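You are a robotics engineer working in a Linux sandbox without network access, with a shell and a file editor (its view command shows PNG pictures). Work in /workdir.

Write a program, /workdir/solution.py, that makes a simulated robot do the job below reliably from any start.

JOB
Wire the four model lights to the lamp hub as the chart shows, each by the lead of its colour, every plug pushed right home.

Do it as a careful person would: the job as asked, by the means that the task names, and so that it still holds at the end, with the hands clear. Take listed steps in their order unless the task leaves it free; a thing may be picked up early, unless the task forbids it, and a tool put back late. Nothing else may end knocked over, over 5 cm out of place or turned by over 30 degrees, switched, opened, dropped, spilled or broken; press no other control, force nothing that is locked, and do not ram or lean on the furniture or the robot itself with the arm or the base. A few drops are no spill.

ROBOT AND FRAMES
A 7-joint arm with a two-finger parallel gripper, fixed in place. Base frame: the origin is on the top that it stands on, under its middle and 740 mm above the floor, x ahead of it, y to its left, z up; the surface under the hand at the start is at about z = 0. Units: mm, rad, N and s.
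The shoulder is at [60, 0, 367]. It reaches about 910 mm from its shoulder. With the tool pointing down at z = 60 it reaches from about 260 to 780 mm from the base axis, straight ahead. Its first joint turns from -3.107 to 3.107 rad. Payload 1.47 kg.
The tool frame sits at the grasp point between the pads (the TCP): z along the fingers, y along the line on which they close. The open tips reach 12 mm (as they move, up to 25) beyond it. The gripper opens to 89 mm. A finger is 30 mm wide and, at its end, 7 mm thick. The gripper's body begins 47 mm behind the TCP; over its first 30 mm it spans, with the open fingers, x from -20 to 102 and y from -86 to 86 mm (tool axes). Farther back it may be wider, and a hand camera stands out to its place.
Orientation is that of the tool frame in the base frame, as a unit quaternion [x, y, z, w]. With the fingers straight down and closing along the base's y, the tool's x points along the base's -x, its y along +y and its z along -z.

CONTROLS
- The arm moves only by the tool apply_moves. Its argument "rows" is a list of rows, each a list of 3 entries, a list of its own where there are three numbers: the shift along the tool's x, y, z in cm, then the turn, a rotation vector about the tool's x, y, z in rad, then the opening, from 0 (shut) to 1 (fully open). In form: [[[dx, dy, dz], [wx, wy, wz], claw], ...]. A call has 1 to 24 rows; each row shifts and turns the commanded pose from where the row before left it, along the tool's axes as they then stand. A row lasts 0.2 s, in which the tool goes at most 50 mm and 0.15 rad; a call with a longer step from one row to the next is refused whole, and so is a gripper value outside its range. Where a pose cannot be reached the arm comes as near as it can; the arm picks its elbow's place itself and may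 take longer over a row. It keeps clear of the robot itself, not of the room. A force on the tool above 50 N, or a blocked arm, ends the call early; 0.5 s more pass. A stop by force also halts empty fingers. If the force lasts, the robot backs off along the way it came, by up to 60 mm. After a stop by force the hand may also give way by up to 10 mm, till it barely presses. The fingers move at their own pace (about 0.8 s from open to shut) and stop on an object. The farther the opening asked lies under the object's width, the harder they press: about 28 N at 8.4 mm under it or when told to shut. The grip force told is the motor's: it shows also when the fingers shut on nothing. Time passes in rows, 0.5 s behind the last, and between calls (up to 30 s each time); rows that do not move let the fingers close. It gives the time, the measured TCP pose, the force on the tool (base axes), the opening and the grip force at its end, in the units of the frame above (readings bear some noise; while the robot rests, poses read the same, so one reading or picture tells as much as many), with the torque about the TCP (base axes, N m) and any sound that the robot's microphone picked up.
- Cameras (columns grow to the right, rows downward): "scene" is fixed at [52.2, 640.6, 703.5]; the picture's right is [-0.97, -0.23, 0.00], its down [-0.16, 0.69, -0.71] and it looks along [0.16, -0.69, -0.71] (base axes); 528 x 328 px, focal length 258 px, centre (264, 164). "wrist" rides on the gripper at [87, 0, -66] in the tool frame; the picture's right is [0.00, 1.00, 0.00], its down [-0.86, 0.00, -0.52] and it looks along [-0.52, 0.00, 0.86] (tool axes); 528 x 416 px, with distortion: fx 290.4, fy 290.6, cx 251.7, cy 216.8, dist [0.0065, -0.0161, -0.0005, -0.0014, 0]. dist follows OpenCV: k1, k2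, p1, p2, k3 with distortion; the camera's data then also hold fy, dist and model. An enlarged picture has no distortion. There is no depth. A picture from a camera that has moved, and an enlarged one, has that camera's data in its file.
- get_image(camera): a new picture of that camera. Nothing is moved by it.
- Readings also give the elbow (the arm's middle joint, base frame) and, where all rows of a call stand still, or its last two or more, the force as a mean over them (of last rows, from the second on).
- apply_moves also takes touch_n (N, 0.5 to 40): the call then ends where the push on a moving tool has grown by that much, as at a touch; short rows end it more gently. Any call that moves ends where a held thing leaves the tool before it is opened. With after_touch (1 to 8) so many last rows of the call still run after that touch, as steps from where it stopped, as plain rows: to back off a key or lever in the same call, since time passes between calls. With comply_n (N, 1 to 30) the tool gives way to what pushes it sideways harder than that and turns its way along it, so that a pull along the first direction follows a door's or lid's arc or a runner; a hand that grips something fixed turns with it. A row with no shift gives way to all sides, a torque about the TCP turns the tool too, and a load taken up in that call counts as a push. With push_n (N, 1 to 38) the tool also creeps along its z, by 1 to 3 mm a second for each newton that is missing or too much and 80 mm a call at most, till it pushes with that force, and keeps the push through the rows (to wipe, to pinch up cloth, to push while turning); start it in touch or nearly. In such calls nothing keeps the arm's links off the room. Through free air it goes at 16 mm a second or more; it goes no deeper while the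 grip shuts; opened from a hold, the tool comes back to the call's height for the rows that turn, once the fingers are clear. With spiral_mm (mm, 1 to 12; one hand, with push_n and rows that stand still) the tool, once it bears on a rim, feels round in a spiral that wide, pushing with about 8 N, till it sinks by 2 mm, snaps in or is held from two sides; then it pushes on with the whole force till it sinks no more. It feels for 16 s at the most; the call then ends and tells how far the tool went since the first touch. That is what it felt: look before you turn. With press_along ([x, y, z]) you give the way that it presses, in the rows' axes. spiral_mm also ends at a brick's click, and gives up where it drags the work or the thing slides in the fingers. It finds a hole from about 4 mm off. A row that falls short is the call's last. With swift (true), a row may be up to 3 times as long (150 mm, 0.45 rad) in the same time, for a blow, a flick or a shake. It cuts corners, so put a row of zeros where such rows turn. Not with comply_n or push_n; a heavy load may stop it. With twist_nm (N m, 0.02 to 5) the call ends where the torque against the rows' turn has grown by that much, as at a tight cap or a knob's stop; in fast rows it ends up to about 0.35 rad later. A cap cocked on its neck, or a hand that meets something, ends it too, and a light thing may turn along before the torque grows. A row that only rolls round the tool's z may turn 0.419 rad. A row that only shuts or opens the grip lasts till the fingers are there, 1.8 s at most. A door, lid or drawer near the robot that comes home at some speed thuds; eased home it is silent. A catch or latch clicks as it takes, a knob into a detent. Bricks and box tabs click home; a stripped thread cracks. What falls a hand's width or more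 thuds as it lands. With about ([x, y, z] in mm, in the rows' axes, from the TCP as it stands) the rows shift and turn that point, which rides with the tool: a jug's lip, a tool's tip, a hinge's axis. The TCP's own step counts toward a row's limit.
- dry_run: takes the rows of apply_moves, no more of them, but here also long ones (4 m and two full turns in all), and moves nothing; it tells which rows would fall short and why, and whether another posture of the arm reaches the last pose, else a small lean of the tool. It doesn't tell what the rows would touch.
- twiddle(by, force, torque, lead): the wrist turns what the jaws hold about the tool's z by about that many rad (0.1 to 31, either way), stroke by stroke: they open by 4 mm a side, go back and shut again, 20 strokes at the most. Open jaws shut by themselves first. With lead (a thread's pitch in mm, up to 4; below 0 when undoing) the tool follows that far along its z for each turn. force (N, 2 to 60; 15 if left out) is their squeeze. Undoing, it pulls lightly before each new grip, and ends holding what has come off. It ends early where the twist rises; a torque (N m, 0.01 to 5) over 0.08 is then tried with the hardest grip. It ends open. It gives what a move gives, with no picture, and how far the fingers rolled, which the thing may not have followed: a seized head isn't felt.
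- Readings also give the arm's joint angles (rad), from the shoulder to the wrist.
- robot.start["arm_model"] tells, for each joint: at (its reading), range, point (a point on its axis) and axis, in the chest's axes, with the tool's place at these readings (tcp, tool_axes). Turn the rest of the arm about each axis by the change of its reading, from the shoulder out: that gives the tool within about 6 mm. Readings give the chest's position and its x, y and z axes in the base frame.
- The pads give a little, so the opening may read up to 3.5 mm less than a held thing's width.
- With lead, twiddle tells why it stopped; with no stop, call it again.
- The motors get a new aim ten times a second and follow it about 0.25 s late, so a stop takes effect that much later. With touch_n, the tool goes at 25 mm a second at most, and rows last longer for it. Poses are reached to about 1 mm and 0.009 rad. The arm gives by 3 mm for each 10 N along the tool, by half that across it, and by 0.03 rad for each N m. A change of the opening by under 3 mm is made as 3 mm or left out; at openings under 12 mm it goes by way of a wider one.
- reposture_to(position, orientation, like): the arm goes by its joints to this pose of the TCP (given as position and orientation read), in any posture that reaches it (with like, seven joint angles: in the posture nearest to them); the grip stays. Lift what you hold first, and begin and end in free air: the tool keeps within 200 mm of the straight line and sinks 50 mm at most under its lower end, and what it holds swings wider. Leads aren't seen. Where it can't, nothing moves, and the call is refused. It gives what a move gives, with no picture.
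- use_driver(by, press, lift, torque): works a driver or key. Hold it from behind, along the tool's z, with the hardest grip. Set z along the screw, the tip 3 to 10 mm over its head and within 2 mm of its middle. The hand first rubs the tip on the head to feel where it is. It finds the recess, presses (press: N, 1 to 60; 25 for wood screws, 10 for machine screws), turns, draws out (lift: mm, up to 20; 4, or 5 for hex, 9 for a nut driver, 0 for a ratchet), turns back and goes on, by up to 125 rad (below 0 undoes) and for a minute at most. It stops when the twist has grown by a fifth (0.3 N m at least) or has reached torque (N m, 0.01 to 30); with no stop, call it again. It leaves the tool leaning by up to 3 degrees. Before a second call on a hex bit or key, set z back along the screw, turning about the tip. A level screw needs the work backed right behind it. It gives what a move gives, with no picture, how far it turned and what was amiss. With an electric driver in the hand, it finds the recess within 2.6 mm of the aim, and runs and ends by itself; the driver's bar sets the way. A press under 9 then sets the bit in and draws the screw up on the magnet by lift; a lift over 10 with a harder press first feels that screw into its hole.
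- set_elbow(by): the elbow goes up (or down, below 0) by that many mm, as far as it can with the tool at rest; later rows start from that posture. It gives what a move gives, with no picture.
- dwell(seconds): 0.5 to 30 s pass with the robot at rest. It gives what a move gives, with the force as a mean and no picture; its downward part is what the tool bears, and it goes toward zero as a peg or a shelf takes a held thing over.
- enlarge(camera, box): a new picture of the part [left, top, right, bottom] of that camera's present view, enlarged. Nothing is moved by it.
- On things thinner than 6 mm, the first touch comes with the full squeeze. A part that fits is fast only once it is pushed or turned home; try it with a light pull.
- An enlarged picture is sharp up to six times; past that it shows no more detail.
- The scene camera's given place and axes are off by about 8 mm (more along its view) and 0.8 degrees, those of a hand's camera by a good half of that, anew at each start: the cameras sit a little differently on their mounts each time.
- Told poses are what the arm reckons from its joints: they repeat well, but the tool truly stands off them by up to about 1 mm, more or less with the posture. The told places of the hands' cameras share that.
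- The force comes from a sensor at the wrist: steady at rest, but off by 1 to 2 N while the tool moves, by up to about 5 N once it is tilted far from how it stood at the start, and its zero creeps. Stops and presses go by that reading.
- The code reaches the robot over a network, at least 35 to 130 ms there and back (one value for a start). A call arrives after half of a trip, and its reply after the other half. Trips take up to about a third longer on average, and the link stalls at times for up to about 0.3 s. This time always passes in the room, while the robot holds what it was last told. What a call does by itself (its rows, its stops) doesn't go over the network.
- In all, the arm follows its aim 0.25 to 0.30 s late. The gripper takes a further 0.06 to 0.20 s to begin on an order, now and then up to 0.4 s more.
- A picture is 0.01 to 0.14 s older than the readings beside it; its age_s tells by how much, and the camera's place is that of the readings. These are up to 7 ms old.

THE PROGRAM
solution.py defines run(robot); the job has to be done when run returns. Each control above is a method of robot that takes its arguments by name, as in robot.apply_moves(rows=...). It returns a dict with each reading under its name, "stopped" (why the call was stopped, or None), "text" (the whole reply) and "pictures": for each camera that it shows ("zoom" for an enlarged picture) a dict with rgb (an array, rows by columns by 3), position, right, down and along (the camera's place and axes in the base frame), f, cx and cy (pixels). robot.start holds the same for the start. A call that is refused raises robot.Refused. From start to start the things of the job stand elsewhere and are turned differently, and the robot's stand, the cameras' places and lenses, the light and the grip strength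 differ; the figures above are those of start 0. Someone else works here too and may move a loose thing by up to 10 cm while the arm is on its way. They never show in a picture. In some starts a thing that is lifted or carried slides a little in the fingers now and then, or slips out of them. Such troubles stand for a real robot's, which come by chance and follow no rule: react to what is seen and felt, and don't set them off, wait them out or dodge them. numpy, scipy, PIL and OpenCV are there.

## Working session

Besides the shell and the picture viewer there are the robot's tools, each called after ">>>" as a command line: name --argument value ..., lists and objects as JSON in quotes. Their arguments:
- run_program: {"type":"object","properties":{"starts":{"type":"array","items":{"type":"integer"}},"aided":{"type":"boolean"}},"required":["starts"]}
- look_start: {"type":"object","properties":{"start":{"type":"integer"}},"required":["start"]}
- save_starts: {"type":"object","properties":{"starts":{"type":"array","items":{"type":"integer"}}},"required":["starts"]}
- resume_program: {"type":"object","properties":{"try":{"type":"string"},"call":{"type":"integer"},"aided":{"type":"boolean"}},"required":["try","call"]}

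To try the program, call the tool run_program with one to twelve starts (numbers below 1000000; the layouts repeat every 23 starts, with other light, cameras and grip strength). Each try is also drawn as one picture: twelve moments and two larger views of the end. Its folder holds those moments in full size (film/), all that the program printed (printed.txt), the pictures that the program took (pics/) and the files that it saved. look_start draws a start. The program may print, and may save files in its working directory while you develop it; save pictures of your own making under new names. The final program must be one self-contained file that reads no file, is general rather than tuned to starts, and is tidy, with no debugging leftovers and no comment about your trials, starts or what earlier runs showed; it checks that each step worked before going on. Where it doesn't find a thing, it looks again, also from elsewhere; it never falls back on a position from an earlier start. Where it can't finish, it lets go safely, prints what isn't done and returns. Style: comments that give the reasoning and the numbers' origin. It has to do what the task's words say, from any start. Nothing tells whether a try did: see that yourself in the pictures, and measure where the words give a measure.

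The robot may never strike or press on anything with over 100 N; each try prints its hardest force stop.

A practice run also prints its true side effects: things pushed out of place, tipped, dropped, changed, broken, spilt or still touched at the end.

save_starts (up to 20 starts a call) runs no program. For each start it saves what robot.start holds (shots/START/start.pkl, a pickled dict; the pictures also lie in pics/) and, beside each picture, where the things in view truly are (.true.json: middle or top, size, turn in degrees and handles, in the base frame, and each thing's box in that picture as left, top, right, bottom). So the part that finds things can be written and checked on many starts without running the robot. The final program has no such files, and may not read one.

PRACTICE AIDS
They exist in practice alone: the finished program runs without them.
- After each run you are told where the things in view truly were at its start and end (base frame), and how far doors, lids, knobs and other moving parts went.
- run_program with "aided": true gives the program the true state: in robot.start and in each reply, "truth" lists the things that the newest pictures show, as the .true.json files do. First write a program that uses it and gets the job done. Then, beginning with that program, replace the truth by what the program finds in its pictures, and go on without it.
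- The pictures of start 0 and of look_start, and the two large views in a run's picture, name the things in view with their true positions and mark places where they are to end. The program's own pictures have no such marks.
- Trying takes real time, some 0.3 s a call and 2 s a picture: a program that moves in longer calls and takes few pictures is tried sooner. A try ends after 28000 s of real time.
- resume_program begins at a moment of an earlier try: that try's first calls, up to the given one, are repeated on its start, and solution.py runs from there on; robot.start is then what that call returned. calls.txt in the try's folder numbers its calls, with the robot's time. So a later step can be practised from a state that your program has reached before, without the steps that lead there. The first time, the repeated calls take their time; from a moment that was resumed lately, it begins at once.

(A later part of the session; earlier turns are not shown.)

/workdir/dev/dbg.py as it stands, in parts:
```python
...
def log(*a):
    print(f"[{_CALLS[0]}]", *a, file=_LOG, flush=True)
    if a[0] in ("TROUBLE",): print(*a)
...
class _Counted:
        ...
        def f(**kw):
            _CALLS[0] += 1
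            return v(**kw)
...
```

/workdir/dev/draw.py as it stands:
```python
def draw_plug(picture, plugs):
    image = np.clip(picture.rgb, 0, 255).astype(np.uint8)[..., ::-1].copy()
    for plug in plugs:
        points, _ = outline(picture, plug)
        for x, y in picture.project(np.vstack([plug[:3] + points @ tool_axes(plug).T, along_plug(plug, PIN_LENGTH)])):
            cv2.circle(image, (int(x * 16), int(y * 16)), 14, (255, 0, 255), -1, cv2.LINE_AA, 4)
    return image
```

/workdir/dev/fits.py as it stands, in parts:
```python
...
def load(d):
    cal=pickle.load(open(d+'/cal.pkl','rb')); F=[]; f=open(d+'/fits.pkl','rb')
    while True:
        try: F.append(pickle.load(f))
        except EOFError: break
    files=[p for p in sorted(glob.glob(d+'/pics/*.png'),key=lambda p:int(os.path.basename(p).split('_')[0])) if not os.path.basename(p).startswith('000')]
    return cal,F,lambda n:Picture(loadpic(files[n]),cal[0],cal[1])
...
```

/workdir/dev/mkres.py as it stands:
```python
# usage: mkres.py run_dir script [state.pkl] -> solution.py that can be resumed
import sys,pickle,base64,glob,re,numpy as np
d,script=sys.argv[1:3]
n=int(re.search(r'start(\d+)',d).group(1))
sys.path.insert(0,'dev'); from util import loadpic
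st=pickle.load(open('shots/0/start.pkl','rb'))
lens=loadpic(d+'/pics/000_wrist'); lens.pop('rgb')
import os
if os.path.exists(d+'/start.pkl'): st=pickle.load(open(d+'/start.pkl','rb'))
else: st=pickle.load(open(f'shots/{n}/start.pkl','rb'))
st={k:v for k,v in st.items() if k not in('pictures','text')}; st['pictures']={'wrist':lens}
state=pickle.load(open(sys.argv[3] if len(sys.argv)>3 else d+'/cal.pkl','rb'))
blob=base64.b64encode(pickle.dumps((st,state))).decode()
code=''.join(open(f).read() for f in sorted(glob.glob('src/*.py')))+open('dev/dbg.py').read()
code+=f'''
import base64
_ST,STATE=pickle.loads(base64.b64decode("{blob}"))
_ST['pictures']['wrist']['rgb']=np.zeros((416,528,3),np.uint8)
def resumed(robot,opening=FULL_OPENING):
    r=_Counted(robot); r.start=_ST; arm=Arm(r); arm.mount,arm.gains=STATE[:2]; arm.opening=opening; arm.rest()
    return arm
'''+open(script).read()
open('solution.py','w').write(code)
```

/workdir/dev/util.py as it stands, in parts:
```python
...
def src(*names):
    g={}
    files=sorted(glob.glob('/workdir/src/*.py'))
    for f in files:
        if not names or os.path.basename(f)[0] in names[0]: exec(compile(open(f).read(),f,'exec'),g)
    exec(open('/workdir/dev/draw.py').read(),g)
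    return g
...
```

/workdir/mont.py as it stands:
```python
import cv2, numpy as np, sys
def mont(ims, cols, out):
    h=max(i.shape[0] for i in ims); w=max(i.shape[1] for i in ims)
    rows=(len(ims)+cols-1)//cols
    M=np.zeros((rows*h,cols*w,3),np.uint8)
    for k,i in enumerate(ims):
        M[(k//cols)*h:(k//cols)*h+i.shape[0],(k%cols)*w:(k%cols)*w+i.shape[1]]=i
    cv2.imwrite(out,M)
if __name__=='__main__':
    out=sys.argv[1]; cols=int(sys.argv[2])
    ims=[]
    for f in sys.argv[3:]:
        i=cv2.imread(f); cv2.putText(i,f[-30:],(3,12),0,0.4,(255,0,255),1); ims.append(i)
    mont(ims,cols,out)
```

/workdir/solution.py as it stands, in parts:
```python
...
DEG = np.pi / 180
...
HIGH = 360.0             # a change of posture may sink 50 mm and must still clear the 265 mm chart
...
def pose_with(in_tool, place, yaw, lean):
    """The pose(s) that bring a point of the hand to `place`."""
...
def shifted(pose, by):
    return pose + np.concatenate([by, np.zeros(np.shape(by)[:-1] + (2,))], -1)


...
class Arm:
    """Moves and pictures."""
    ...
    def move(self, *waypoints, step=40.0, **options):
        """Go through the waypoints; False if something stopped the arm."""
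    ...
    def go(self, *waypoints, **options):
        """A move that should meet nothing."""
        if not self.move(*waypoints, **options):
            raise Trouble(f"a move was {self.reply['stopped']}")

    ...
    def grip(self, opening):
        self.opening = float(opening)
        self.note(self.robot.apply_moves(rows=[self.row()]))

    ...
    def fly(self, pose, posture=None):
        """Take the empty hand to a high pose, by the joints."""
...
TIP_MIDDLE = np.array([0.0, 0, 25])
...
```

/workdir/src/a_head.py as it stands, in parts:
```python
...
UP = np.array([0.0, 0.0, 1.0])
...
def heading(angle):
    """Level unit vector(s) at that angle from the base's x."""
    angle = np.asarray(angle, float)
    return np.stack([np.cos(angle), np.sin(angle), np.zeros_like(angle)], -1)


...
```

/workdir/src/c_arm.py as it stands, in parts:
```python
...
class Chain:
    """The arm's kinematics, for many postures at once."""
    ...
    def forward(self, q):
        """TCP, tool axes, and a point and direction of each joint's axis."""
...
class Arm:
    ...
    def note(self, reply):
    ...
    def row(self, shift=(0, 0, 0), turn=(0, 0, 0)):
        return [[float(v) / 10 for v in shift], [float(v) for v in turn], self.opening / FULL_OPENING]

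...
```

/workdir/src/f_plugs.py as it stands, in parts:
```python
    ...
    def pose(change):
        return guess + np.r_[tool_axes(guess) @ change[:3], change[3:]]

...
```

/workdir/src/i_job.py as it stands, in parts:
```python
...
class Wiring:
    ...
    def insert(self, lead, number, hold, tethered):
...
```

```bash
cd /workdir && cat src/d_sockets.py src/e_chart.py src/f_plugs.py
```

```text
# --------------------------------------------------------------------------
# The sockets, and the camera's mounting
# --------------------------------------------------------------------------

def socket_score(flat, step, on_hub):
    """How much each place of a flattened picture looks like the middle of a socket:
    a pale ring on the black hub, or a dark disc on a light's wood."""
    span = np.arange(-round(13 / step), round(13 / step) + 1) * step
    radius = np.hypot(*np.meshgrid(span, span))
    pattern = (radius < SOCKET_RADIUS) & (radius > 3.2) if on_hub else radius > SOCKET_RADIUS
    pattern = cv2.GaussianBlur(pattern.astype(np.float32), (0, 0), 1 / step)
    red = flat[..., 0] - cv2.GaussianBlur(flat[..., 0], (0, 0), 10 / step)     # the glossy hub mirrors lamps
    red = cv2.copyMakeBorder(red, *[len(span) // 2] * 4, cv2.BORDER_REPLICATE)
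    return cv2.matchTemplate(red, pattern, cv2.TM_CCOEFF_NORMED)


def whole_view(picture, height, step):
    """A picture taken straight down, flattened on a level plane: grid and colours."""
    reach = (picture.eye[2] - height) * np.array(picture.rgb.shape[1::-1]) / 2 / picture.f
    middle = picture.on_plane(np.array(picture.rgb.shape[1::-1]) / 2, height * UP)
    right = heading(bearing(picture.axes[:, 0]))
    grid = plane_grid(middle, *reach, step, right, np.cross(right, UP))
    return grid, picture.flatten(grid, step)


def find_ports(picture):
    """Four rings in a row, one pitch apart; None if there are none."""
    step = 1.5
    grid, flat = whole_view(picture, SOCKET_Z, step)
    score = socket_score(flat, step, True) * (hue_saturation_value(flat)[1] < 0.4)
    near = cv2.dilate(score, np.ones((3, 3), np.uint8))
    best, ports = 0.7, None
    for ends in itertools.combinations(peaks(score, 0.6, 6), 2):
        if abs(np.linalg.norm(np.subtract(*ends)) * step - 3 * PORT_PITCH) < 8:
            cells = tuple(np.round(np.linspace(*ends, 4)).astype(int).T)
            if near[cells].min() > best:
                best, ports = near[cells].min(), grid[cells]
    return ports


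def find_lights(picture, front):
    """Sockets that lie in wood and have a white label in front."""
    step = 1.5
    grid, flat = whole_view(picture, SOCKET_Z, step)
    hue, saturation, value = hue_saturation_value(flat)
    wood = (hue > 20) & (hue < 50) & (saturation > 0.25)
    score = socket_score(flat, step, False) * (ring_mean(wood, 13 / step, 18 / step) > 0.6)
    sockets = []
    for cell in peaks(score, 0.85, 10):
        label = plane_grid(grid[cell] + LABEL_AHEAD * front, 28, 8, 2, np.cross(UP, front), front)
        _, paleness, brightness = hue_saturation_value(picture.sample(picture.project(label)))
        white = (paleness < 0.25) & (brightness > 0.7 * np.median(value[wood]))
        if (white.mean(0) > 0.3).mean() > 0.75:
            sockets.append(grid[cell])
    return sockets


def socket_pixel(picture, socket, on_hub, reach):
    """Where a picture shows a socket's middle, sought within `reach` mm; None if it is hidden."""
    if not picture.inside(picture.project(socket), 14 * picture.scale(socket)):
        return None
    step = 0.5
    grid = plane_grid(socket, reach + 13, reach + 13, step)
    score = socket_score(picture.flatten(grid, step), step, on_hub)
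    score[np.linalg.norm(grid - socket, axis=-1) > reach] = 0
    if score.max() < 0.55:
        return None
    middle = grid[np.unravel_index(score.argmax(), score.shape)]
    # Fit a circle to the rim; a cord or a shadow may spoil part of it.
    spokes, radii = heading(np.arange(72) * 5 * DEG), SOCKET_RADIUS + np.arange(-2.5, 2.5, 0.1)
    red = picture.sample(picture.project(middle + spokes[:, None] * radii[:, None]))[..., 0]
    slope = np.gradient(cv2.GaussianBlur(red, (0, 0), 2, sigmaY=0.01), axis=1) * (-1 if on_hub else 1)
    weight = np.clip(slope - 0.6 * slope.max(1, keepdims=True), 0, None) + 1e-9
    rim = weight @ radii / weight.sum(1)
    fit = least_squares(lambda x: rim - x[2] - spokes[:, :2] @ x[:2], [0, 0, SOCKET_RADIUS],
                        loss="cauchy", f_scale=0.2)
    if np.mean(np.abs(fit.fun) < 0.5) < 0.6:
        return None
    return picture.project(middle + [*fit.x[:2], 0])


def calibrate(pictures, sockets, mount):
    """Fit the camera's mounting and the sockets' places (hub first) to all the views."""
    for reach in (17, 17, 5):      # under half the pitch, so that no port is taken for its neighbour
        sightings = [(picture, n, socket_pixel(picture, socket, n < 4, reach))
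                     for picture in pictures for n, socket in enumerate(sockets)]
        sightings = [s for s in sightings if s[2] is not None]

        def unpack(x):
            for picture in pictures:
                picture.remount(x[:6])
            return np.column_stack([x[7:].reshape(-1, 2), np.full(len(sockets), x[6])])

        def misses(x):
            places = unpack(x)
            seen = [(picture.project(places[n]) - pixel) / picture.scale(places[n])
                    for picture, n, pixel in sightings]
            return np.concatenate([*seen, x[:3] / 50, x[3:6] * 10, (places - sockets).ravel() / 200])

        fit = least_squares(misses, np.r_[mount, sockets[0, 2], sockets[:, :2].ravel()],
                            loss="soft_l1", f_scale=0.4, x_scale="jac")
        mount, sockets = fit.x[:6], unpack(fit.x)
    counts = np.bincount([n for _, n, _ in sightings], minlength=len(sockets))
    if counts.min() < 1 or counts[:4].min() < 3 or np.median(np.abs(fit.fun[:2 * len(sightings)])) > 0.8:
        raise Trouble("the views of the sockets do not agree")
    return mount, sockets


# --------------------------------------------------------------------------
# The chart: each row has a port's number, a bar in the lead's colour and a
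# light's name.  Rows and ports are both numbered in reading order.
# --------------------------------------------------------------------------

def label_print(picture, socket, front):
    """The name on a light's label, cut to its letters."""
    grid = plane_grid(socket + LABEL_AHEAD * front, 40, 13, 0.25, np.cross(UP, front), front)
    flat = picture.flatten(grid, 0.25)
    _, saturation, value = hue_saturation_value(flat)
    paper = (saturation < 0.2) & (value > 0.7 * np.percentile(value, 90))
    paper = cv2.morphologyEx(paper.astype(np.uint8), cv2.MORPH_CLOSE, np.ones((3, 25), np.uint8))
    count, parts = cv2.connectedComponents(paper)
    if count < 2:
        raise Trouble("a label is not in view")
    outline = cv2.convexHull(cv2.findNonZero((parts == 1 + np.bincount(parts.ravel())[1:].argmax()).astype(np.uint8)))
    paper = cv2.erode(cv2.fillConvexPoly(np.zeros_like(paper), outline, 1), np.ones((7, 7), np.uint8)) > 0
    ink = paper & (value < 0.6 * np.percentile(value[paper], 80)) & (saturation < 0.4)
    if ink.sum() < 200:
        raise Trouble("a label cannot be read")
    (top, left), (bottom, right) = np.percentile(np.argwhere(ink), [0.2, 99.8], axis=0).astype(int)
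    return flat[max(top - 3, 0):bottom + 4, max(left - 3, 0):right + 4].mean(-1)


def likeness(word, field):
    """The best correlation of a word with a field of the chart, at any size that fits."""
    best = 0.0
    for width in np.geomspace(0.3, 1, 60) * field.shape[1]:
        for stretch in (0.8, 0.9, 1.0, 1.1, 1.25):
            height = round(width * stretch * word.shape[0] / word.shape[1])
            if 8 <= height <= field.shape[0]:
                small = cv2.resize(word, (round(width), height), interpolation=cv2.INTER_AREA)
                best = max(best, cv2.matchTemplate(field, small, cv2.TM_CCOEFF_NORMED).max())
    return best


def read_chart(picture, hub, front, names):
    """For each port: the hue of its lead and the number of its light among `names`."""
    upward = np.cos(CHART_LEAN) * UP - np.sin(CHART_LEAN) * front
    middle = at_height(hub - CHART_BEHIND * front, 0) + 140 * upward
    flat = picture.flatten(plane_grid(middle, 400, 190, 1, np.cross(UP, front), -upward), 1)
    hue, saturation, value = hue_saturation_value(flat)
    coloured = (saturation > 0.25) & (value > 50)
    _, parts, boxes, _ = cv2.connectedComponentsWithStats(coloured.astype(np.uint8))
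    long = [n for n, (_, _, w, h, _) in enumerate(boxes) if 100 < w < 240 and h < w / 4]
    bars = max(([m for m in long if abs(boxes[m, 0] - boxes[n, 0]) < 25] for n in long),
               key=len, default=[])      # the bars stand one under another
    if len(bars) != len(names):
        raise Trouble(f"the chart shows {len(bars)} bars for {len(names)} lights")
    hues, scores = [], []
    for n in sorted(bars, key=lambda n: boxes[n, 1]):
        hues.append(np.degrees(np.angle(np.exp(1j * DEG * hue[parts == n]).mean())))
        x, y, w, h, _ = boxes[n]
        field = flat[max(y + h // 2 - w // 5, 0):y + h // 2 + w // 6, x + w:x + w + round(1.15 * w)].mean(-1)
        scores.append([likeness(name, field) for name in names])
    rows, lights = linear_sum_assignment(scores, maximize=True)
    if np.array(scores)[rows, lights].min() < 0.6:
        raise Trouble("the chart's names do not match the labels")
    return hues, lights


# --------------------------------------------------------------------------
# Plugs.  A plug's pose is given like the hand's, with z along the pin: its
# lean is 90 degrees when it lies and 0 when it stands in a socket.
# --------------------------------------------------------------------------

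LYING = 90 * DEG


def along_plug(plug, distance):
    """The point on a plug's axis that far ahead of the body's front."""
    return plug[..., :3] + distance * tool_axes(plug)[..., 2]


def plug_parts():
    """Points whose convex hulls are the rounded body and the boot, in the plug's axes."""
    ways = np.array([unit(w) for w in itertools.product((-2, -1, 0, 1, 2), repeat=3) if any(w)])
    inner = np.array([PLUG_HALF, PLUG_HALF, BODY_LENGTH / 2]) - EDGE_RADIUS
    body = [signs * inner + EDGE_RADIUS * way - [0, 0, BODY_LENGTH / 2]
            for signs in np.array(list(itertools.product((-1, 1), repeat=3)))
            for way in ways if (way * signs >= 0).all()]
    circle = heading(np.arange(16) * np.pi / 8)
    boot = [radius * circle - (BODY_LENGTH + back) * UP for radius, back in zip(BOOT_RADII, (0, BOOT_LENGTH))]
    return np.array(body), np.vstack(boot)


PLUG_PARTS = plug_parts()


def lead_layer(rgb, lead_hue):
    """How strongly each pixel has a lead's colour: about 0.5 on a plug, 0 on anything grey.
    Wood, half saturated, is only 13 degrees of hue from yellow; a plug's shaded faces
    drift as far, but they are deeply saturated."""
    hue, saturation, value = hue_saturation_value(rgb)
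    off = np.abs((hue - lead_hue + 180) % 360 - 180)
    allowed = np.interp(saturation, [0.6, 0.8], [12, 24])
    return (np.clip((allowed - off) / 6, 0, 1) * saturation * value / (value + 60)).astype(np.float32)


def spot_plugs(picture, lead_hue, middle, reach):
    """Rough poses of the lying plugs of one colour within `reach` of a place, the clearest first."""
    step, half = 1.25, 32
    grid = plane_grid(at_height(middle, middle[2] + 3), reach, reach, step)
    layer = np.clip(picture.flatten(grid, step, lead_layer(picture.rgb, lead_hue)) / 0.3, 0, 1)
    layer, grid = np.pad(layer, half), np.pad(grid, ((half, half), (half, half), (0, 0)), "edge")
    offsets = plane_grid(np.zeros(3), 30, 30, step)
    patterns = {}
    for yaw in np.arange(0, 360, 10) * DEG:
        along, across = offsets @ heading(yaw), np.abs(offsets @ heading(yaw + np.pi / 2))
        behind = -along - BODY_LENGTH / 2
        width = np.where(behind < 0, PLUG_HALF, np.interp(behind, [0, BOOT_LENGTH, 13], [*BOOT_RADII, CORD_RADIUS]))
        shape = (across < width + 0.4) & (along < BODY_LENGTH / 2)
        patterns[yaw] = cv2.GaussianBlur(shape.astype(np.float32), (0, 0), 0.8)
    found = []
    for row, col in peaks(cv2.GaussianBlur(layer, (0, 0), 4 / step), 0.6, 10)[:30]:
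        patch = layer[row - half:row + half + 1, col - half:col + half + 1]
        if patch.shape != (2 * half + 1, 2 * half + 1):
            continue
        scores = {yaw: cv2.matchTemplate(patch, p, cv2.TM_CCOEFF_NORMED) for yaw, p in patterns.items()}
        yaw = max(scores, key=lambda yaw: scores[yaw].max())
        cell = np.add((row, col), np.unravel_index(scores[yaw].argmax(), scores[yaw].shape)) - len(scores[yaw]) // 2
        front = at_height(grid[tuple(cell)], middle[2]) + BODY_LENGTH / 2 * heading(yaw)
        found.append((scores[yaw].max(), np.array([*front, yaw, LYING])))
    plugs = []
    for score, plug in sorted(found, key=lambda f: -f[0]):
        if score > 0.6 and all(np.linalg.norm(along_plug(plug, -13) - along_plug(p, -13)) > 11 for p in plugs):
            plugs.append(plug)
    return plugs


def outline(picture, plug):
    """Points of a plug (in its own axes) that lie on its outline in a picture, with the outline's normals."""
    axes = tool_axes(plug)
    spacing = picture.scale(plug[:3])      # one point to a millimetre
    pixels = [picture.project(plug[:3] + part @ axes.T).astype(np.float32) for part in PLUG_PARTS]
    hulls = [cv2.convexHull(p, returnPoints=False).ravel() for p in pixels]
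    points, normals = [], []
    for n, (part, hull) in enumerate(zip(PLUG_PARTS, hulls)):
        corners = pixels[n][hull]
        sides = np.roll(corners, -1, 0) - corners
        lengths = np.linalg.norm(sides, axis=1)
        way = np.r_[0, np.cumsum(lengths)]
        for distance in np.arange(0, way[-1], spacing):
            k = np.searchsorted(way, distance, "right") - 1
            share = (distance - way[k]) / lengths[k]
            point = (1 - share) * part[hull[k]] + share * part[hull[(k + 1) % len(hull)]]
            place = tuple(map(float, corners[k] + share * sides[k]))
            free = cv2.pointPolygonTest(pixels[1 - n][hulls[1 - n]], place, True) < -spacing
            if free and point[2] > 1 - BODY_LENGTH - BOOT_LENGTH:
                points.append(point)
                normals.append(sides[k, ::-1] * [1, -1] / lengths[k])
    return np.array(points), np.array(normals)


def fit_plug(pictures, lead_hue, guess, spread, reaches=(4, 2.5, 1.5, 1)):
    """Fit a plug's outline to the edges of its colour.  `spread` tells how far the guess may be
    off, along its own axes and in yaw and lean.  Gives the pose and the share of the outline seen."""
    layers = [lead_layer(picture.rgb, lead_hue) for picture in pictures]
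    spread, change = np.array(spread, float), np.zeros(5)

    def pose(change):
        return guess + np.r_[tool_axes(guess) @ change[:3], change[3:]]

    for reach in reaches:
        plug, edges = pose(change), []
        for picture, layer in zip(pictures, layers):
            points, normals = outline(picture, plug)
            scale, pixels = picture.scale(plug[:3]), picture.project(plug[:3] + points @ tool_axes(plug).T)
            offsets = np.arange(-reach, reach + 0.01, 0.05) * scale
            profile = picture.sample(pixels[:, None] + normals[:, None] * offsets[:, None], layer)
            fall = -np.gradient(cv2.GaussianBlur(profile, (0, 0), 3, sigmaY=0.01), axis=1)
            weight = np.clip(fall - 0.6 * fall.max(1, keepdims=True), 0, None) ** 2 + 1e-12
            seen = (np.ptp(profile, axis=1) > 0.1) & (fall.max(1) > 0.002) & picture.inside(pixels, reach * scale)
            found = pixels + normals * (weight @ offsets / weight.sum(1))[:, None]
            edges.append((picture, points, normals * seen[:, None] / scale, found, seen))

        def misses(change):
            plug = pose(change)
            return np.concatenate([((picture.project(plug[:3] + points @ tool_axes(plug).T) - found) * normals).sum(1)
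                                   for picture, points, normals, found, _ in edges])

        # The misses of neighbouring points are not independent: the guess weighs as for 0.5 mm noise.
        change = least_squares(lambda c: np.r_[soft(misses(c), reach / 5), 0.5 * c / spread], change,
                               x_scale=[1, 1, 1, 0.05, 0.05]).x
    seen = np.concatenate([edge[-1] for edge in edges])
    return pose(change), np.mean(seen & (np.abs(misses(change)) < 0.6))


def soft(misses, scale):
    """Misses shrunk so that far ones, from a crossing cord or a finger, hardly count."""
    return np.sign(misses) * scale * np.sqrt(np.log1p((misses / scale) ** 2))
```

```bash
cd /workdir && cat src/g_bench.py src/h_plan.py; ls runs dev
```

```text
# --------------------------------------------------------------------------
# Room for the hand
# --------------------------------------------------------------------------

# Balls (x, y, z, radius) that cover the nearly shut hand, in the tool's axes.
HAND = np.array([(x, side * y, z, r) for x, y, z, r in (
    (10, 13, 20, 5), (-10, 13, 20, 5),                                     # finger tips
    (0, 16, -2, 12), (0, 26, -24, 15), (0, 48, -42, 18),                   # fingers and knuckles
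    (0, 24, -72, 30), (0, 16, -112, 37), (-38, 0, -98, 20),                # body
    (90, 0, -80, 19), (60, 0, -102, 14),                                   # camera
    (0, 0, -160, 47), (0, 0, -205, 47), (0, 0, -250, 48),                  # wrist
) for side in ((1, -1) if y else (1,))], float)
TIPS = 4
FOREARM_RADIUS = 55.0


class Bench:
    """The fixed things: sockets (the hub's first), and boxes round all that the hand must miss."""

    def __init__(self, sockets, front):
        self.sockets, self.front = sockets, front
        self.hub = sockets[:4].mean(0)
        self.right = np.cross(UP, front)
        self.table = self.hub[2] - SOCKET_Z
        self.boxes = []      # middle, half sizes, axes
        for middle, half in (((17, 42, 84), (128, 173, 16)), ((60, 0, 260), (65, 65, 160))):
            self.boxes.append((np.array(middle), half, np.eye(3)))      # the robot's plate and column
        self.add(self.hub, 95, -28, 43, SOCKET_Z)
        for socket in sockets[4:]:
            self.add(socket, 40, -83, 43, SOCKET_Z)
            self.add(socket, 24, -80, -40, 170)                         # the model on its base
        for height in (60, 150, 270):                                   # the leaning chart, in steps
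            self.add(self.hub, 330, -300, 20 - CHART_BEHIND - 0.4 * max(height - 90, 0), height)

    def add(self, place, half_width, back, ahead, height):
        middle = at_height(place + (back + ahead) / 2 * self.front, self.table + height / 2)
        self.boxes.append((middle, (half_width, (ahead - back) / 2, height / 2),
                           np.column_stack([self.right, self.front, UP])))

    def spot(self, across, ahead, height=0.0):
        level = self.hub + np.multiply.outer(across, self.right) + np.multiply.outer(ahead, self.front)
        return level + (height - SOCKET_Z) * UP

    def ahead(self, point):
        return (point[..., :3] - self.hub) @ self.front

    def clearance(self, centres, radii):
        """The least gap between any of these balls and any box, for each set of balls."""
        gap = np.full(centres.shape[:-1], np.inf)
        for middle, half, axes in self.boxes:
            beyond = np.maximum(np.abs((centres - middle) @ axes) - half, 0)
            gap = np.minimum(gap, np.einsum("...i,...i", beyond, beyond))
        return (np.sqrt(gap) - radii).min(-1)

    def hand_clearance(self, poses):
        centres = poses[:, None, :3] + HAND[:, :3] @ tool_axes(poses).transpose(0, 2, 1)
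        return self.clearance(centres[:, TIPS:], HAND[TIPS:, 3]).clip(
            None, 8 + self.clearance(centres[:, :TIPS], HAND[:TIPS, 3]))      # tips are meant to come close


def shortfall(value, wanted):
    return np.maximum(1 - value / wanted, 0) ** 2


def rehearse(chain, bench, q, start, waypoints):
    """Follow a batch of paths as the controller would.  Gives the last postures and a risk:
    0 with room to spare everywhere, 1 at a touch or a joint's end, more beyond."""
    risk = np.zeros(len(q))
    for pose in in_steps(start, waypoints, 30, 0.18):
        before, length = q, 0.02 + np.linalg.norm((pose - start) / [LEVER, LEVER, LEVER, 1, 1], axis=-1)
        for _ in range(3):
            change, miss = chain.toward(q, pose)
            q = q + change
        _, _, points, axes = chain.forward(q)
        forearm = points[:, 5, None] - axes[:, 4, None] * np.array([0, 100, 200])[:, None]
        gap = np.minimum(bench.hand_clearance(np.broadcast_to(pose, (len(q), 5))),
                         bench.clearance(forearm, FOREARM_RADIUS))
        gap = np.minimum(gap, forearm[..., 2].min(1) - FOREARM_RADIUS - bench.table)
        whirl = np.abs(q - before).max(1) / length      # large near a singular posture
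        risk = np.max([risk, shortfall(gap, 14), shortfall(chain.margin(q), 0.25), miss / 4,
                       (np.maximum(whirl - 2.5, 0) / 4) ** 2], 0)
        start = pose
    return q, risk


# --------------------------------------------------------------------------
# Routes.  All functions take one pose or a batch of them.
# --------------------------------------------------------------------------

OVER = 60 * DEG                    # the hand's lean over a lying plug; at 67 degrees its body meets the table
HEEL = np.array([-15.0, 0, 25])    # the corner of the finger tips that is lowest then
TIP_MIDDLE = np.array([0.0, 0, 25])
HEEL_BACK = 19.5                   # behind the body's front: the other corner then ends 4.5 mm above a socket
CARRY = 95.0                       # of a plug's front above the sockets: clear of seated plugs
SLACK_REACH = 300.0                # how far from its seated end a 440 mm lead is set down at most


def from_above(plug):
    """The hand across the middle of a plug's body.  The tips end 2 mm below its axis,
    which keeps them above any cord that lies beside it."""
    return pose_with(TIP_MIDDLE - [0, 0, 2], along_plug(plug, -BODY_LENGTH / 2), plug[..., 3], plug[..., 4] - LYING)


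def leaning_over(plug, lean=OVER, clear=1.5):
    """The hand leaning back over a lying plug, with its heel that far above the table."""
    back = np.interp(lean, [0, OVER], [BODY_LENGTH / 2 - HEEL[0], HEEL_BACK])
    return pose_with(HEEL, along_plug(plug, -back) + (clear - PLUG_HALF) * UP, plug[..., 3], lean)


def hold_of(hand, plug):
    """How a plug sits in the hand: its front in the tool's axes, and its lean less the hand's."""
    return tool_axes(hand).T @ (plug[:3] - hand[:3]), plug[4] - hand[4]


def well_held(hold):
    """Whether a plug so held can go right home before the fingers meet the socket's top."""
    point, lean = hold
    corner = tool_axes([0, 0, 0, 0, -lean]) @ (HEEL * [-1, 1, 1] - point)
    return 1.5 < corner[2] < 10 and abs(lean - (LYING - OVER)) < 10 * DEG


def way_to_stage(grasp, staged):
    """From one place on the table to another; coming down forward lays the cord straight behind."""
    down = from_above(staged)
    return [shifted(grasp, 60 * UP), shifted(down, 60 * UP - 40 * heading(down[..., 3])), shifted(down, 5 * UP)]


def way_to_socket(bench, hand, hold, socket, yaw):
    """From leaning over a plug to holding it upright above a socket, coming from the front."""
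    point, lean = hold
    start = hand[..., :3] + tool_axes(hand) @ point
    risen = start + (socket[2] + CARRY - start[..., 2:]) * UP
    above = socket + CARRY * UP
    before = above + 60 * unit(bench.front + unit(at_height(bench.hub - socket + 200 * bench.front, 0)))
    return [shifted(hand, 40 * UP), pose_with(point, risen, hand[..., 3], 10 * DEG),
            pose_with(point, (risen + before) / 2, yaw, 0), pose_with(point, before, yaw, -lean),
            pose_with(point, above, yaw, -lean)]


def turns(start, ends):
    """All ways of turning from each start to each end, short of 250 degrees: rows of the start, and turns."""
    short = wrapped(ends - np.reshape(start, (-1, 1)))
    turn = np.stack([short, short - 2 * np.pi * np.sign(short)], -1)
    rows, cols, _ = np.nonzero(np.abs(turn) < 250 * DEG)
    return rows, cols, turn[np.abs(turn) < 250 * DEG]


def plan_insertion(chain, bench, q, hand, hold, socket):
    """The cost and the yaw of the best way on from each of a batch of postures."""
    point, lean = hold
    yaws = bearing(bench.front) + np.arange(-90, 91, 10) * DEG
    room = bench.hand_clearance(pose_with(point, socket, yaws, -lean))
    yaws = yaws[room > min(6, room.max() - 4)]
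    rows, _, turn = turns(hand[:, 3], yaws)
    yaw = hand[rows, 3] + turn
    way = way_to_socket(bench, hand[rows], hold, socket, yaw) + [pose_with(point, socket, yaw, -lean)]
    _, risk = rehearse(chain, bench, q[rows], hand[rows], way)
    # Leaning to the front keeps the fingers out of the way of the neighbouring ports' cords.
    cost = 4 * risk + 100 * (risk > 1) + 0.3 * np.abs(turn) + 0.6 * wrapped(yaw - bearing(bench.front)) ** 2
    best = [np.flatnonzero(rows == n)[cost[rows == n].argmin()] for n in range(len(q))]
    return cost[best], yaw[best]


def staging_places(bench, litter, plug, tether):
    """Poses in which a plug could be set down in front of the row, with their costs.
    `litter` holds the points of the table where something coloured lies."""
    across, ahead, yaw = (a.ravel() for a in np.meshgrid(
        np.arange(-260, 261, 20), np.arange(70, 221, 15), bearing(bench.front) + np.arange(24) * 15 * DEG))
    places = np.column_stack([bench.spot(across, ahead, PLUG_HALF), yaw, np.full(len(yaw), LYING)])
    trees = cKDTree(litter[:, :2])
    gaps = [trees.query(along_plug(places, d)[:, :2])[0] for d in (5, -15, -35)]
    cost = 6 * shortfall(np.min(gaps, 0), 34) + np.linalg.norm(places[:, :3] - plug[:3], axis=1) / 300
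    if tether is not None:
        to_tether = tether - along_plug(places, -BODY_LENGTH - BOOT_LENGTH)
        distance = np.linalg.norm(to_tether[:, :2], axis=1)
        # A plug that points back at its lead's seated end needs a loop of cord behind it.
        needed = distance + 35 * np.abs(wrapped(bearing(to_tether) - yaw - np.pi))
        cost += 100 * (needed > SLACK_REACH + 40) + np.maximum(needed - SLACK_REACH + 60, 0) / 60 + 3 * shortfall(distance, 160)
    cost += 4 * shortfall(bench.hand_clearance(leaning_over(places)), 14)
    return places, cost


def plan_route(chain, bench, plug, litter, socket, tether):
    """The posture in which to come down on a plug, and where to set it down for the second grip."""
    grasp = from_above(plug)
    top = np.array([*grasp[:2], HIGH, grasp[3], 0])
    postures = chain.postures(top)
    if not len(postures):
        raise Trouble("a plug is out of reach")
    low, risk = rehearse(chain, bench, postures, top, [grasp])
    kept = np.argsort(risk.round(1), kind="stable")[:3]
    places, costs = staging_places(bench, litter, plug, tether)
    # The arm has a say too, so keep some places for every yaw, well apart from one another.
    chosen = []
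    for yaw in np.unique(places[:, 3]):
        left = np.flatnonzero((places[:, 3] == yaw) & (costs < 8))
        for _ in range(5):
            if len(left):
                chosen.append(left[costs[left].argmin()])
                left = left[np.linalg.norm(places[left, :2] - places[chosen[-1], :2], axis=1) > 55]
    if not chosen:
        raise Trouble("there is no room to set a plug down")
    rows, cols, turn = turns(np.full(len(kept), grasp[3]), places[chosen, 3])
    first, staged, cost = kept[rows], places[chosen][cols], costs[chosen][cols] + 0.25 * turn ** 2
    staged[:, 3] = grasp[3] + turn
    way = way_to_stage(grasp, staged) + [leaning_over(staged, lean) for lean in (OVER / 2, OVER)]
    q, more = rehearse(chain, bench, low[first], grasp, way)
    cost += 4 * (risk[first] + more) + 100 * (np.maximum(risk[first], more) > 1) + 0.3 * np.abs(postures[first, 2])
    best = np.argsort(cost)[:24]
    hold = hold_of(way[-1][0], staged[0])
    total = cost[best] + plan_insertion(chain, bench, q[best], way[-1][best], hold, socket)[0]
    if total.min() > 100:
        raise Trouble("no safe route was found")
    best = best[total.argmin()]
    log("plan", total.min().round(2), "q", postures[first[best]].round(1), "stage", staged[best, :2].round(),
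        np.degrees([grasp[3], staged[best, 3]]).round(), "risk", risk[first[best]].round(2), more[best].round(2))
    return top, postures[first[best]], staged[best]


dev:
base.py
dbg.py
draw.py
e1.py
e2.py
e3.py
ends.py
fits.py
k0.py
mkres.py
t1.py
t10.py
t11.py
t2.py
t3.py
t4.py
t5.py
t6.py
t7.py
t8.py
t9.py
tri.py
util.py

runs:
002_start1
004_start0
005_start0
006_start0
007_start0
008_start0
009_start0
010_start0
011_start1
011_start12
011_start13
011_start16
011_start19
011_start2
011_start20
011_start3
011_start4
011_start5
011_start6
011_start9
012_start0
012_start10
012_start3
012_start4
012_start7
012_start8
013_start2
013_start4
013_start8
014_start0
014_start2
015_start0
016_start0
016_start2
016_start3
016_start4
```

>>> resume_program --try "runs/016_start3" --call 74

```text
start 3: the program crashed; ended at 149 s after 47 calls; force stops 0; side effects: yellow lead b is still touched; yellow lead is still touched; picture: runs/017_start3/film.png
truly, at the start (base frame, mm): blue lead middle [246.0, 294.0, 4.0]; blue plug middle [338.0, 390.0, 7.0], turned 27.0 degrees; blue plug middle [357.0, 345.0, 7.0], turned 68.0 degrees; red lead middle [209.0, 197.0, 2.0]; red plug middle [254.0, 324.0, 7.0], turned 68.0 degrees; red plug middle [292.0, 293.0, 7.0], turned 55.0 degrees; yellow lead middle [501.0, 519.0, 2.0]; yellow plug middle [397.0, 433.0, 7.0], turned 15.0 degrees; yellow plug middle [439.0, 408.0, 7.0], turned 76.0 degrees; green lead middle [519.0, 574.0, 4.0]; green plug middle [388.0, 552.0, 7.0], turned 148.0 degrees; green plug middle [408.0, 508.0, 7.0], turned -169.0 degrees; wiring chart middle [621.0, 171.0, 133.0], turned -135.0 degrees
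truly, at the end (base frame, mm): blue lead middle [246.0, 294.0, 4.0]; blue plug middle [338.0, 390.0, 7.0], turned 27.0 degrees; blue plug middle [357.0, 345.0, 7.0], turned 68.0 degrees; red lead middle [209.0, 197.0, 2.0]; red plug middle [254.0, 324.0, 7.0], turned 68.0 degrees; red plug middle [292.0, 293.0, 7.0], turned 55.0 degrees; yellow lead middle [500.0, 446.0, 25.0]; yellow plug middle [395.0, 432.0, 7.0], turned -176.0 degrees; yellow plug middle [514.0, 364.0, 47.0], turned 147.0 degrees; green lead middle [521.0, 568.0, 3.0]; green plug middle [388.0, 552.0, 7.0], turned 145.0 degrees; green plug middle [409.0, 507.0, 7.0], turned -163.0 degrees; wiring chart middle [621.0, 171.0, 133.0], turned -135.0 degrees
Traceback (most recent call last):
  File "solution.py", line 1275, in run
    arm.go(hover,step=8); arm.go(hover,step=8)
    ~~~~~~^^^^^^^^^^^^^^
  File "solution.py", line 316, in go
    if not self.move(*waypoints, **options):
           ~~~~~~~~~^^^^^^^^^^^^^^^^^^^^^^^
  File "solution.py", line 311, in move
    raise Trouble("the arm fell short of a pose")
<run_path>.Trouble: the arm fell short of a pose
```

```bash
cd /workdir && cat runs/017_start3/log.txt; tail -12 runs/017_start3/calls.txt | cut -c1-400; grep -n "press\|sight" runs/016_start3/log.txt | head
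```

```text
[12] plain 9.1(0.2,0.2):0(-0,0)M-2,-4 8.5(-0.1,0.1):2(0,0)M3,3 7.6(0.2,-0.4):5(0,2)M2,-1 6.8(0.1,-0.2):7(0,3)M3,1 6.5(0.1,-0.2):10(1,4)M0,2 5.3(0.3,-0.4):12(1,5)M-1,3 4.7(0.3,-0.7):15(2,6)M-2,3 4.4(0.3,-1.0):17(2,8)M-3,6 3.7(0.3,-1.0):20(2,8)M-2,2
[31] null 9.0(-0.1,-0.1):0(0,0)M-1,2 8.3(0.6,0.1):2(0,1)M-3,-1 7.2(0.8,-0.0):4(0,2)M-1,2 6.2(0.7,0.1):7(1,3)M-4,2 5.9(0.8,0.1):9(1,3)M-4,2 4.8(0.8,0.2):11(1,3)M0,2 4.3(0.9,0.2):13(1,3)M-2,5 3.9(1.1,0.1):15(0,4)M-2,-0 3.4(1.1,0.1):18(1,4)M-7,1 2.9(1.2,0.2):19(0,4)M-6,-0 2.7(1.2,0.2):22(0,4)M-6,-0
[39] comply [ 5.56 -4.91  8.2 ] [ 5.  5. 36.] [-3.2 -7.4] ['mean force: [-2.66, -1.77, 14.04]']
110 134.6 s apply_moves
111 135.6 s apply_moves
112 136.6 s apply_moves
113 137.6 s apply_moves
114 141.4 s apply_moves
115 142.4 s apply_moves
116 143.4 s apply_moves
117 144.5 s apply_moves
118 145.5 s apply_moves
119 146.5 s apply_moves
120 147.5 s apply_moves
121 149.1 s apply_moves
11:[72] sight [-1.7  1.5  1.2] 3 [ 0.  -0.1 -0.6] 0.88
12:[85] press 10.0:0 8.4:3 7.6:5 6.7:7 6.4:10 5.3:12 4.6:15 4.5:18 4.0:20 3.7:24 3.4:26
23:[131] sight [-1.7  1.7  1.2] 3 [ 0.  -0.5 -0.1] 0.86
24:[143] press 9.7:-0 7.8:1 7.2:4 6.3:6 5.9:11 5.9:13 5.4:18 4.8:20 4.7:23 4.4:27
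41:[215] sight [-1.4  1.5  0.9] 3 [-0.   0.3  0. ] 0.88
42:[227] press 9.6:0 8.1:3 7.6:5 6.9:7 5.9:9 4.9:12 4.3:15 1.5:14S 0.5:17 0.5:21
53:[273] sight [-1.6  1.9  1. ] 3 [ 0.  -0.4 -0.5] 0.86
54:[285] press 9.6:0 8.4:3 7.5:6 6.8:8 5.8:11 5.4:14 4.5:19 4.0:21 0.1:18S 0.1:21
64:[329] sight [-0.4  2.7  1. ] 3 [-0.  -0.3 -0.1] 0.9
65:[340] press 9.8:-0 8.5:2 7.6:4 5.8:6 4.7:10 2.7:10 1.0:9S -0.0:13 -0.1:19
```

```bash
cd /workdir && cat > dev/e3.py <<'EOF'
def run(robot):
    arm=resumed(robot,0); yaw=arm.yaw; X=heading(yaw); Y=heading(yaw+np.pi/2); B=np.c_[X,Y,UP]; hover=arm.pose.copy(); tip=np.array([3.5,0,47])
    data=[]; cp,cR=arm.tcp.copy(),arm.axes.copy(); b,R0=cp.copy(),cR.copy()
    f0=arm.force; m0=np.array(arm.reply['moment'])
    def step(shift,turn=np.zeros(3)):
        nonlocal cp,cR
        arm.note(robot.apply_moves(rows=[arm.row(cR.T@shift/2,cR.T@turn/2)]*2))
        cp=cp+shift; cR=Rotation.from_rotvec(turn).as_matrix()@cR
        F=arm.force-f0; M=np.array(arm.reply['moment'])-m0
        data.append((cp,cR,arm.tcp,arm.axes,arm.joints,F,M))
        return F,M-np.cross(arm.axes@tip/1000,F)
    side=np.zeros(3); err=np.zeros(3)
    for k in range(20):
        F,M=step(-2*UP+side,err)
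        d=(arm.tcp-b)@B; err=Rotation.from_matrix(R0@arm.axes.T).as_rotvec()
        log('%.1f(%.1f,%.1f) F %.0f(%.1f,%.1f) M %.0f,%.0f rot'%(d[2]+11.5,d[0],d[1],F[2],F@X,F@Y,M@X*100,M@Y*100),np.degrees(-err@B).round(1),((cp-arm.tcp)@B).round(1),'snap' in arm.reply['text'])
        side=0.7*(F-F[2]*UP)
        if F[2]>24: break
    pickle.dump(data,open('give.pkl','wb'))
EOF
python3 dev/mkres.py runs/016_start3 dev/e3.py
```

```text
(no output)
```

>>> resume_program --try "runs/016_start3" --call 74

```text
start 3: the program ran to its end; ended at 113 s after 15 calls; force stops 0; side effects: yellow lead b is still touched; picture: runs/018_start3/film.png
truly, at the start (base frame, mm): blue lead middle [246.0, 294.0, 4.0]; blue plug middle [338.0, 390.0, 7.0], turned 27.0 degrees; blue plug middle [357.0, 345.0, 7.0], turned 68.0 degrees; red lead middle [209.0, 197.0, 2.0]; red plug middle [254.0, 324.0, 7.0], turned 68.0 degrees; red plug middle [292.0, 293.0, 7.0], turned 55.0 degrees; yellow lead middle [501.0, 519.0, 2.0]; yellow plug middle [397.0, 433.0, 7.0], turned 15.0 degrees; yellow plug middle [439.0, 408.0, 7.0], turned 76.0 degrees; green lead middle [519.0, 574.0, 4.0]; green plug middle [388.0, 552.0, 7.0], turned 148.0 degrees; green plug middle [408.0, 508.0, 7.0], turned -169.0 degrees; wiring chart middle [621.0, 171.0, 133.0], turned -135.0 degrees
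truly, at the end (base frame, mm): blue lead middle [246.0, 294.0, 4.0]; blue plug middle [338.0, 390.0, 7.0], turned 27.0 degrees; blue plug middle [357.0, 345.0, 7.0], turned 68.0 degrees; red lead middle [209.0, 197.0, 2.0]; red plug middle [254.0, 324.0, 7.0], turned 68.0 degrees; red plug middle [292.0, 293.0, 7.0], turned 55.0 degrees; yellow lead middle [500.0, 447.0, 25.0]; yellow plug middle [395.0, 432.0, 7.0], turned -176.0 degrees; yellow plug middle [512.0, 365.0, 42.0], turned 135.0 degrees; green lead middle [521.0, 568.0, 3.0]; green plug middle [388.0, 552.0, 7.0], turned 145.0 degrees; green plug middle [409.0, 507.0, 7.0], turned -163.0 degrees; wiring chart middle [621.0, 171.0, 133.0], turned -135.0 degrees
```

```bash
cd /workdir && cat runs/018_start3/log.txt
```

```text
[1] 9.1(0.3,0.1) F -0(-0.1,0.2) M -2,-0 rot [0. 0. 0.] [-0.3 -0.1  0.4] False
[1] 8.7(-0.0,-0.3) F 3(0.0,0.8) M 1,-1 rot [ 0.   0.2 -0.1] [-0.   0.4 -1.2] False
[1] 7.7(0.1,-0.0) F 4(0.3,-0.0) M -1,-1 rot [-0.   0.1  0. ] [-0.2  0.7 -2.2] False
[1] 7.3(0.2,-0.1) F 6(-0.3,1.6) M -4,3 rot [-0.1  0.4 -0.1] [-0.1  0.8 -3.8] False
[1] 6.9(-0.1,0.1) F 8(-0.5,0.6) M -4,-2 rot [-0.2 -0.1 -0. ] [ 0.   1.8 -5.4] False
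[1] 5.8(0.2,-0.1) F 10(0.0,1.4) M -1,3 rot [-0.1  0.1  0.3] [-0.6  2.4 -6.3] False
[1] 5.4(0.3,-0.3) F 12(0.9,1.9) M 1,5 rot [-0.   0.3 -0.1] [-0.7  3.6 -7.9] False
[1] 4.6(0.3,0.4) F 15(-0.2,1.1) M -2,6 rot [-0.5  0.2 -0. ] [-0.   4.2 -9.1] False
[1] 4.5(0.1,0.1) F 16(-0.6,-0.6) M -3,-4 rot [-0.1  0.1  0.1] [ -0.    5.2 -11. ] False
[1] 4.2(-0.0,-0.1) F 18(0.4,1.6) M -7,5 rot [-0.1 -0.1  0. ] [ -0.3   5.1 -12.7] False
[1] 1.8(-0.2,-0.1) F 17(-0.8,-0.8) M -4,3 rot [-0.3 -0.2 -0. ] [  0.2   6.2 -12.3] False
[1] 1.1(0.2,-0.5) F 21(0.2,1.8) M -4,2 rot [ 0.1  0.2 -0.2] [ -0.8   6.  -13.6] True
[1] 0.1(0.1,-0.2) F 21(0.2,0.5) M -2,2 rot [-0.   0.3 -0.1] [ -0.5   7.  -14.6] False
[1] 0.2(-0.1,-0.1) F 25(0.3,3.1) M -9,-0 rot [-0.  -0.2  0.2] [ -0.1   7.3 -16.7] False
```

```bash
cd /workdir && cat dev/util.py && cat > dev/give.py <<'EOF'
import sys,pickle,glob; sys.path.insert(0,'dev')
from util import *
exec(src('abc'))
from scipy.optimize import nnls
np.set_printoptions(precision=2,suppress=True,linewidth=200)
A=[];b=[]
for d,s in [a.split(':') for a in sys.argv[1:]]:
    st=pickle.load(open(f'runs/{s}/start.pkl','rb')); ch=Chain(st)
    for cp,cR,tcp,axes,q,F,M in pickle.load(open(f'runs/{d}/give.pkl','rb')):
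        t,_,pts,ax=ch.forward(q[None]); J=np.concatenate([np.cross(ax[0],t[0]-pts[0])/1000,ax[0]],1).T
        tau=J.T@np.r_[F,M]
        e=np.r_[(tcp-cp)/1000,Rotation.from_matrix(axes@cR.T).as_rotvec()]
        w=np.array([1,1,1,.1,.1,.1])*1000
        A.append(J*tau*w[:,None]); b.append(e*w)
A=np.array(A);b=np.array(b)
for groups in ([[0,1,2,3],[4,5,6]],[[0,1],[2,3],[4,5,6]],[[j] for j in range(7)]):
    G=np.array([[j in g for g in groups] for j in range(7)],float)
    x,_=nnls((A@G).reshape(-1,len(groups)),b.ravel()); r=b-A@G@x
    print(groups,1/np.maximum(x,1e-9),r.std(0),r.mean(0))
print(b[-1],(A@G@x)[-1])
EOF
python3 dev/give.py 018_start3:016_start3
```

```text
import json,glob,sys,numpy as np,cv2,os
sys.path.insert(0,'/workdir')
from mont import mont
def loadpic(path):
    path=path.rsplit('.',1)[0] if path.endswith(('.png','.json')) else path
    j=json.load(open(path+'.json')); j={k:(np.array(v) if isinstance(v,list) else v) for k,v in j.items()}
    j['rgb']=cv2.imread(path+'.png')[...,::-1].copy(); return j
def src(*names):
    g={}
    files=sorted(glob.glob('/workdir/src/*.py'))
    for f in files:
        if not names or os.path.basename(f)[0] in names[0]: exec(compile(open(f).read(),f,'exec'),g)
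    exec(open('/workdir/dev/draw.py').read(),g)
    return g
def bgr(rgb): return np.clip(rgb,0,255).astype(np.uint8)[...,::-1].copy()
np.set_printoptions(precision=2,suppress=True,linewidth=170)Traceback (most recent call last):
  File "/workdir/dev/give.py", line 3, in <module>
    exec(src('abc'))
    ~~~~^^^^^^^^^^^^
TypeError: exec() arg 1 must be a string, bytes or code object
```

```bash
cd /workdir && sed -i "s/^exec(src('abc'))/globals().update(src('abcdef'))/" dev/give.py && python3 dev/give.py 018_start3:016_start3
```

```text
[[0, 1, 2, 3], [4, 5, 6]] [693.94 257.97] [0.87 0.42 0.93 0.44 0.42 0.21] [-1.84 -0.26  1.08 -0.98 -0.64 -0.23]
[[0, 1], [2, 3], [4, 5, 6]] [4.55e+02 1.00e+09 9.83e+01] [0.25 0.52 0.46 0.37 0.47 0.41] [-0.48 -0.06  0.11 -0.74 -0.73 -0.62]
[[0], [1], [2], [3], [4], [5], [6]] [6.22e+02 4.49e+02 9.26e+03 1.00e+09 1.23e+02 8.59e+01 1.00e+09] [0.24 0.59 0.44 0.4  0.49 0.34] [-0.41  0.04  0.05 -0.78 -0.77 -0.47]
[ 5.03  5.25 16.7   0.26 -2.83 -0.31] [ 5.16  4.69 15.89  1.11 -1.69  0.41]
```

```bash
cd /workdir && cat > dev/e4.py <<'EOF'
def run(robot):
    pickle.dump({k: v for k, v in robot.start.items() if k != 'pictures'}, open('start.pkl', 'wb'))
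    arm=Arm(robot); arm.grip(0); data=[]
    for x,y,yaw,lean in ((330,110,90,-30),(480,120,45,-30),(620,110,130,-30),(720,80,160,-30),(400,110,-20,-20),(560,120,-90,20)):
        low=pose_with(TIP_MIDDLE,[x,y,40],yaw*DEG,lean*DEG); top=low.copy(); top[2]=HIGH
        try:
            arm.fly(top); arm.go(low); arm.move(shifted(low,-60*UP),step=4,touch_n=3); arm.go(shifted(arm.pose,4*UP)); arm.go(arm.pose)
        except Trouble as t:
            print(t); continue
        cp,cR=arm.tcp.copy(),arm.axes.copy(); f0=arm.force; m0=np.array(arm.reply['moment'])
        def step(shift):
            nonlocal cp
            arm.note(robot.apply_moves(rows=[arm.row(cR.T@shift/2)]*2)); cp=cp+shift
            F=arm.force-f0; data.append((cp,cR,arm.tcp,arm.axes,arm.joints,F,np.array(arm.reply['moment'])-m0)); return F
        for k in range(12):
            F=step(-3*UP)
            if F[2]>22: break
        log(x,y,F,cp-arm.tcp)
        for s in ((4,0,0),(-8,0,0),(4,4,0),(0,-8,0)):
            F=step(np.array(s,float)); log('  ',F,cp-arm.tcp)
        step(30*UP)
    pickle.dump(data,open('give.pkl','wb'))
EOF
cat src/*.py dev/dbg.py dev/e4.py > solution.py
```

```text
(no output)
```

>>> run_program --starts '[0]'

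```text
start 0: the program ran to its end; ended at 150 s after 106 calls; force stops 0; side effects: none; picture: runs/019_start0/film.png
truly, at the start (base frame, mm): blue lead middle [315.0, -18.0, 2.0]; blue plug middle [449.0, -30.0, 7.0], turned 145.0 degrees; blue plug middle [429.0, -74.0, 7.0], turned 67.0 degrees; red lead middle [255.0, 64.0, 2.0]; red plug middle [387.0, 89.0, 7.0], turned 8.0 degrees; red plug middle [380.0, 41.0, 7.0], turned -99.0 degrees; yellow lead middle [683.0, -18.0, 3.0]; yellow plug middle [550.0, -43.0, 7.0], turned -162.0 degrees; yellow plug middle [575.0, -85.0, 7.0], turned 48.0 degrees; green lead middle [592.0, 18.0, 3.0]; green plug middle [474.0, 83.0, 7.0], turned -115.0 degrees; green plug middle [466.0, 36.0, 7.0], turned -71.0 degrees; wiring chart middle [401.0, -367.0, 133.0], turned -180.0 degrees
truly, at the end (base frame, mm): blue lead middle [315.0, -18.0, 2.0]; blue plug middle [449.0, -30.0, 7.0], turned 145.0 degrees; red lead middle [254.0, 64.0, 2.0]; red plug middle [386.0, 85.0, 7.0], turned 156.0 degrees; red plug middle [380.0, 41.0, 7.0], turned -99.0 degrees; yellow lead middle [683.0, -18.0, 3.0]; yellow plug middle [550.0, -43.0, 7.0], turned -162.0 degrees; yellow plug middle [575.0, -85.0, 7.0], turned 48.0 degrees; green lead middle [592.0, 18.0, 3.0]; green plug middle [474.0, 83.0, 7.0], turned -115.0 degrees; green plug middle [466.0, 36.0, 7.0], turned -71.0 degrees
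```

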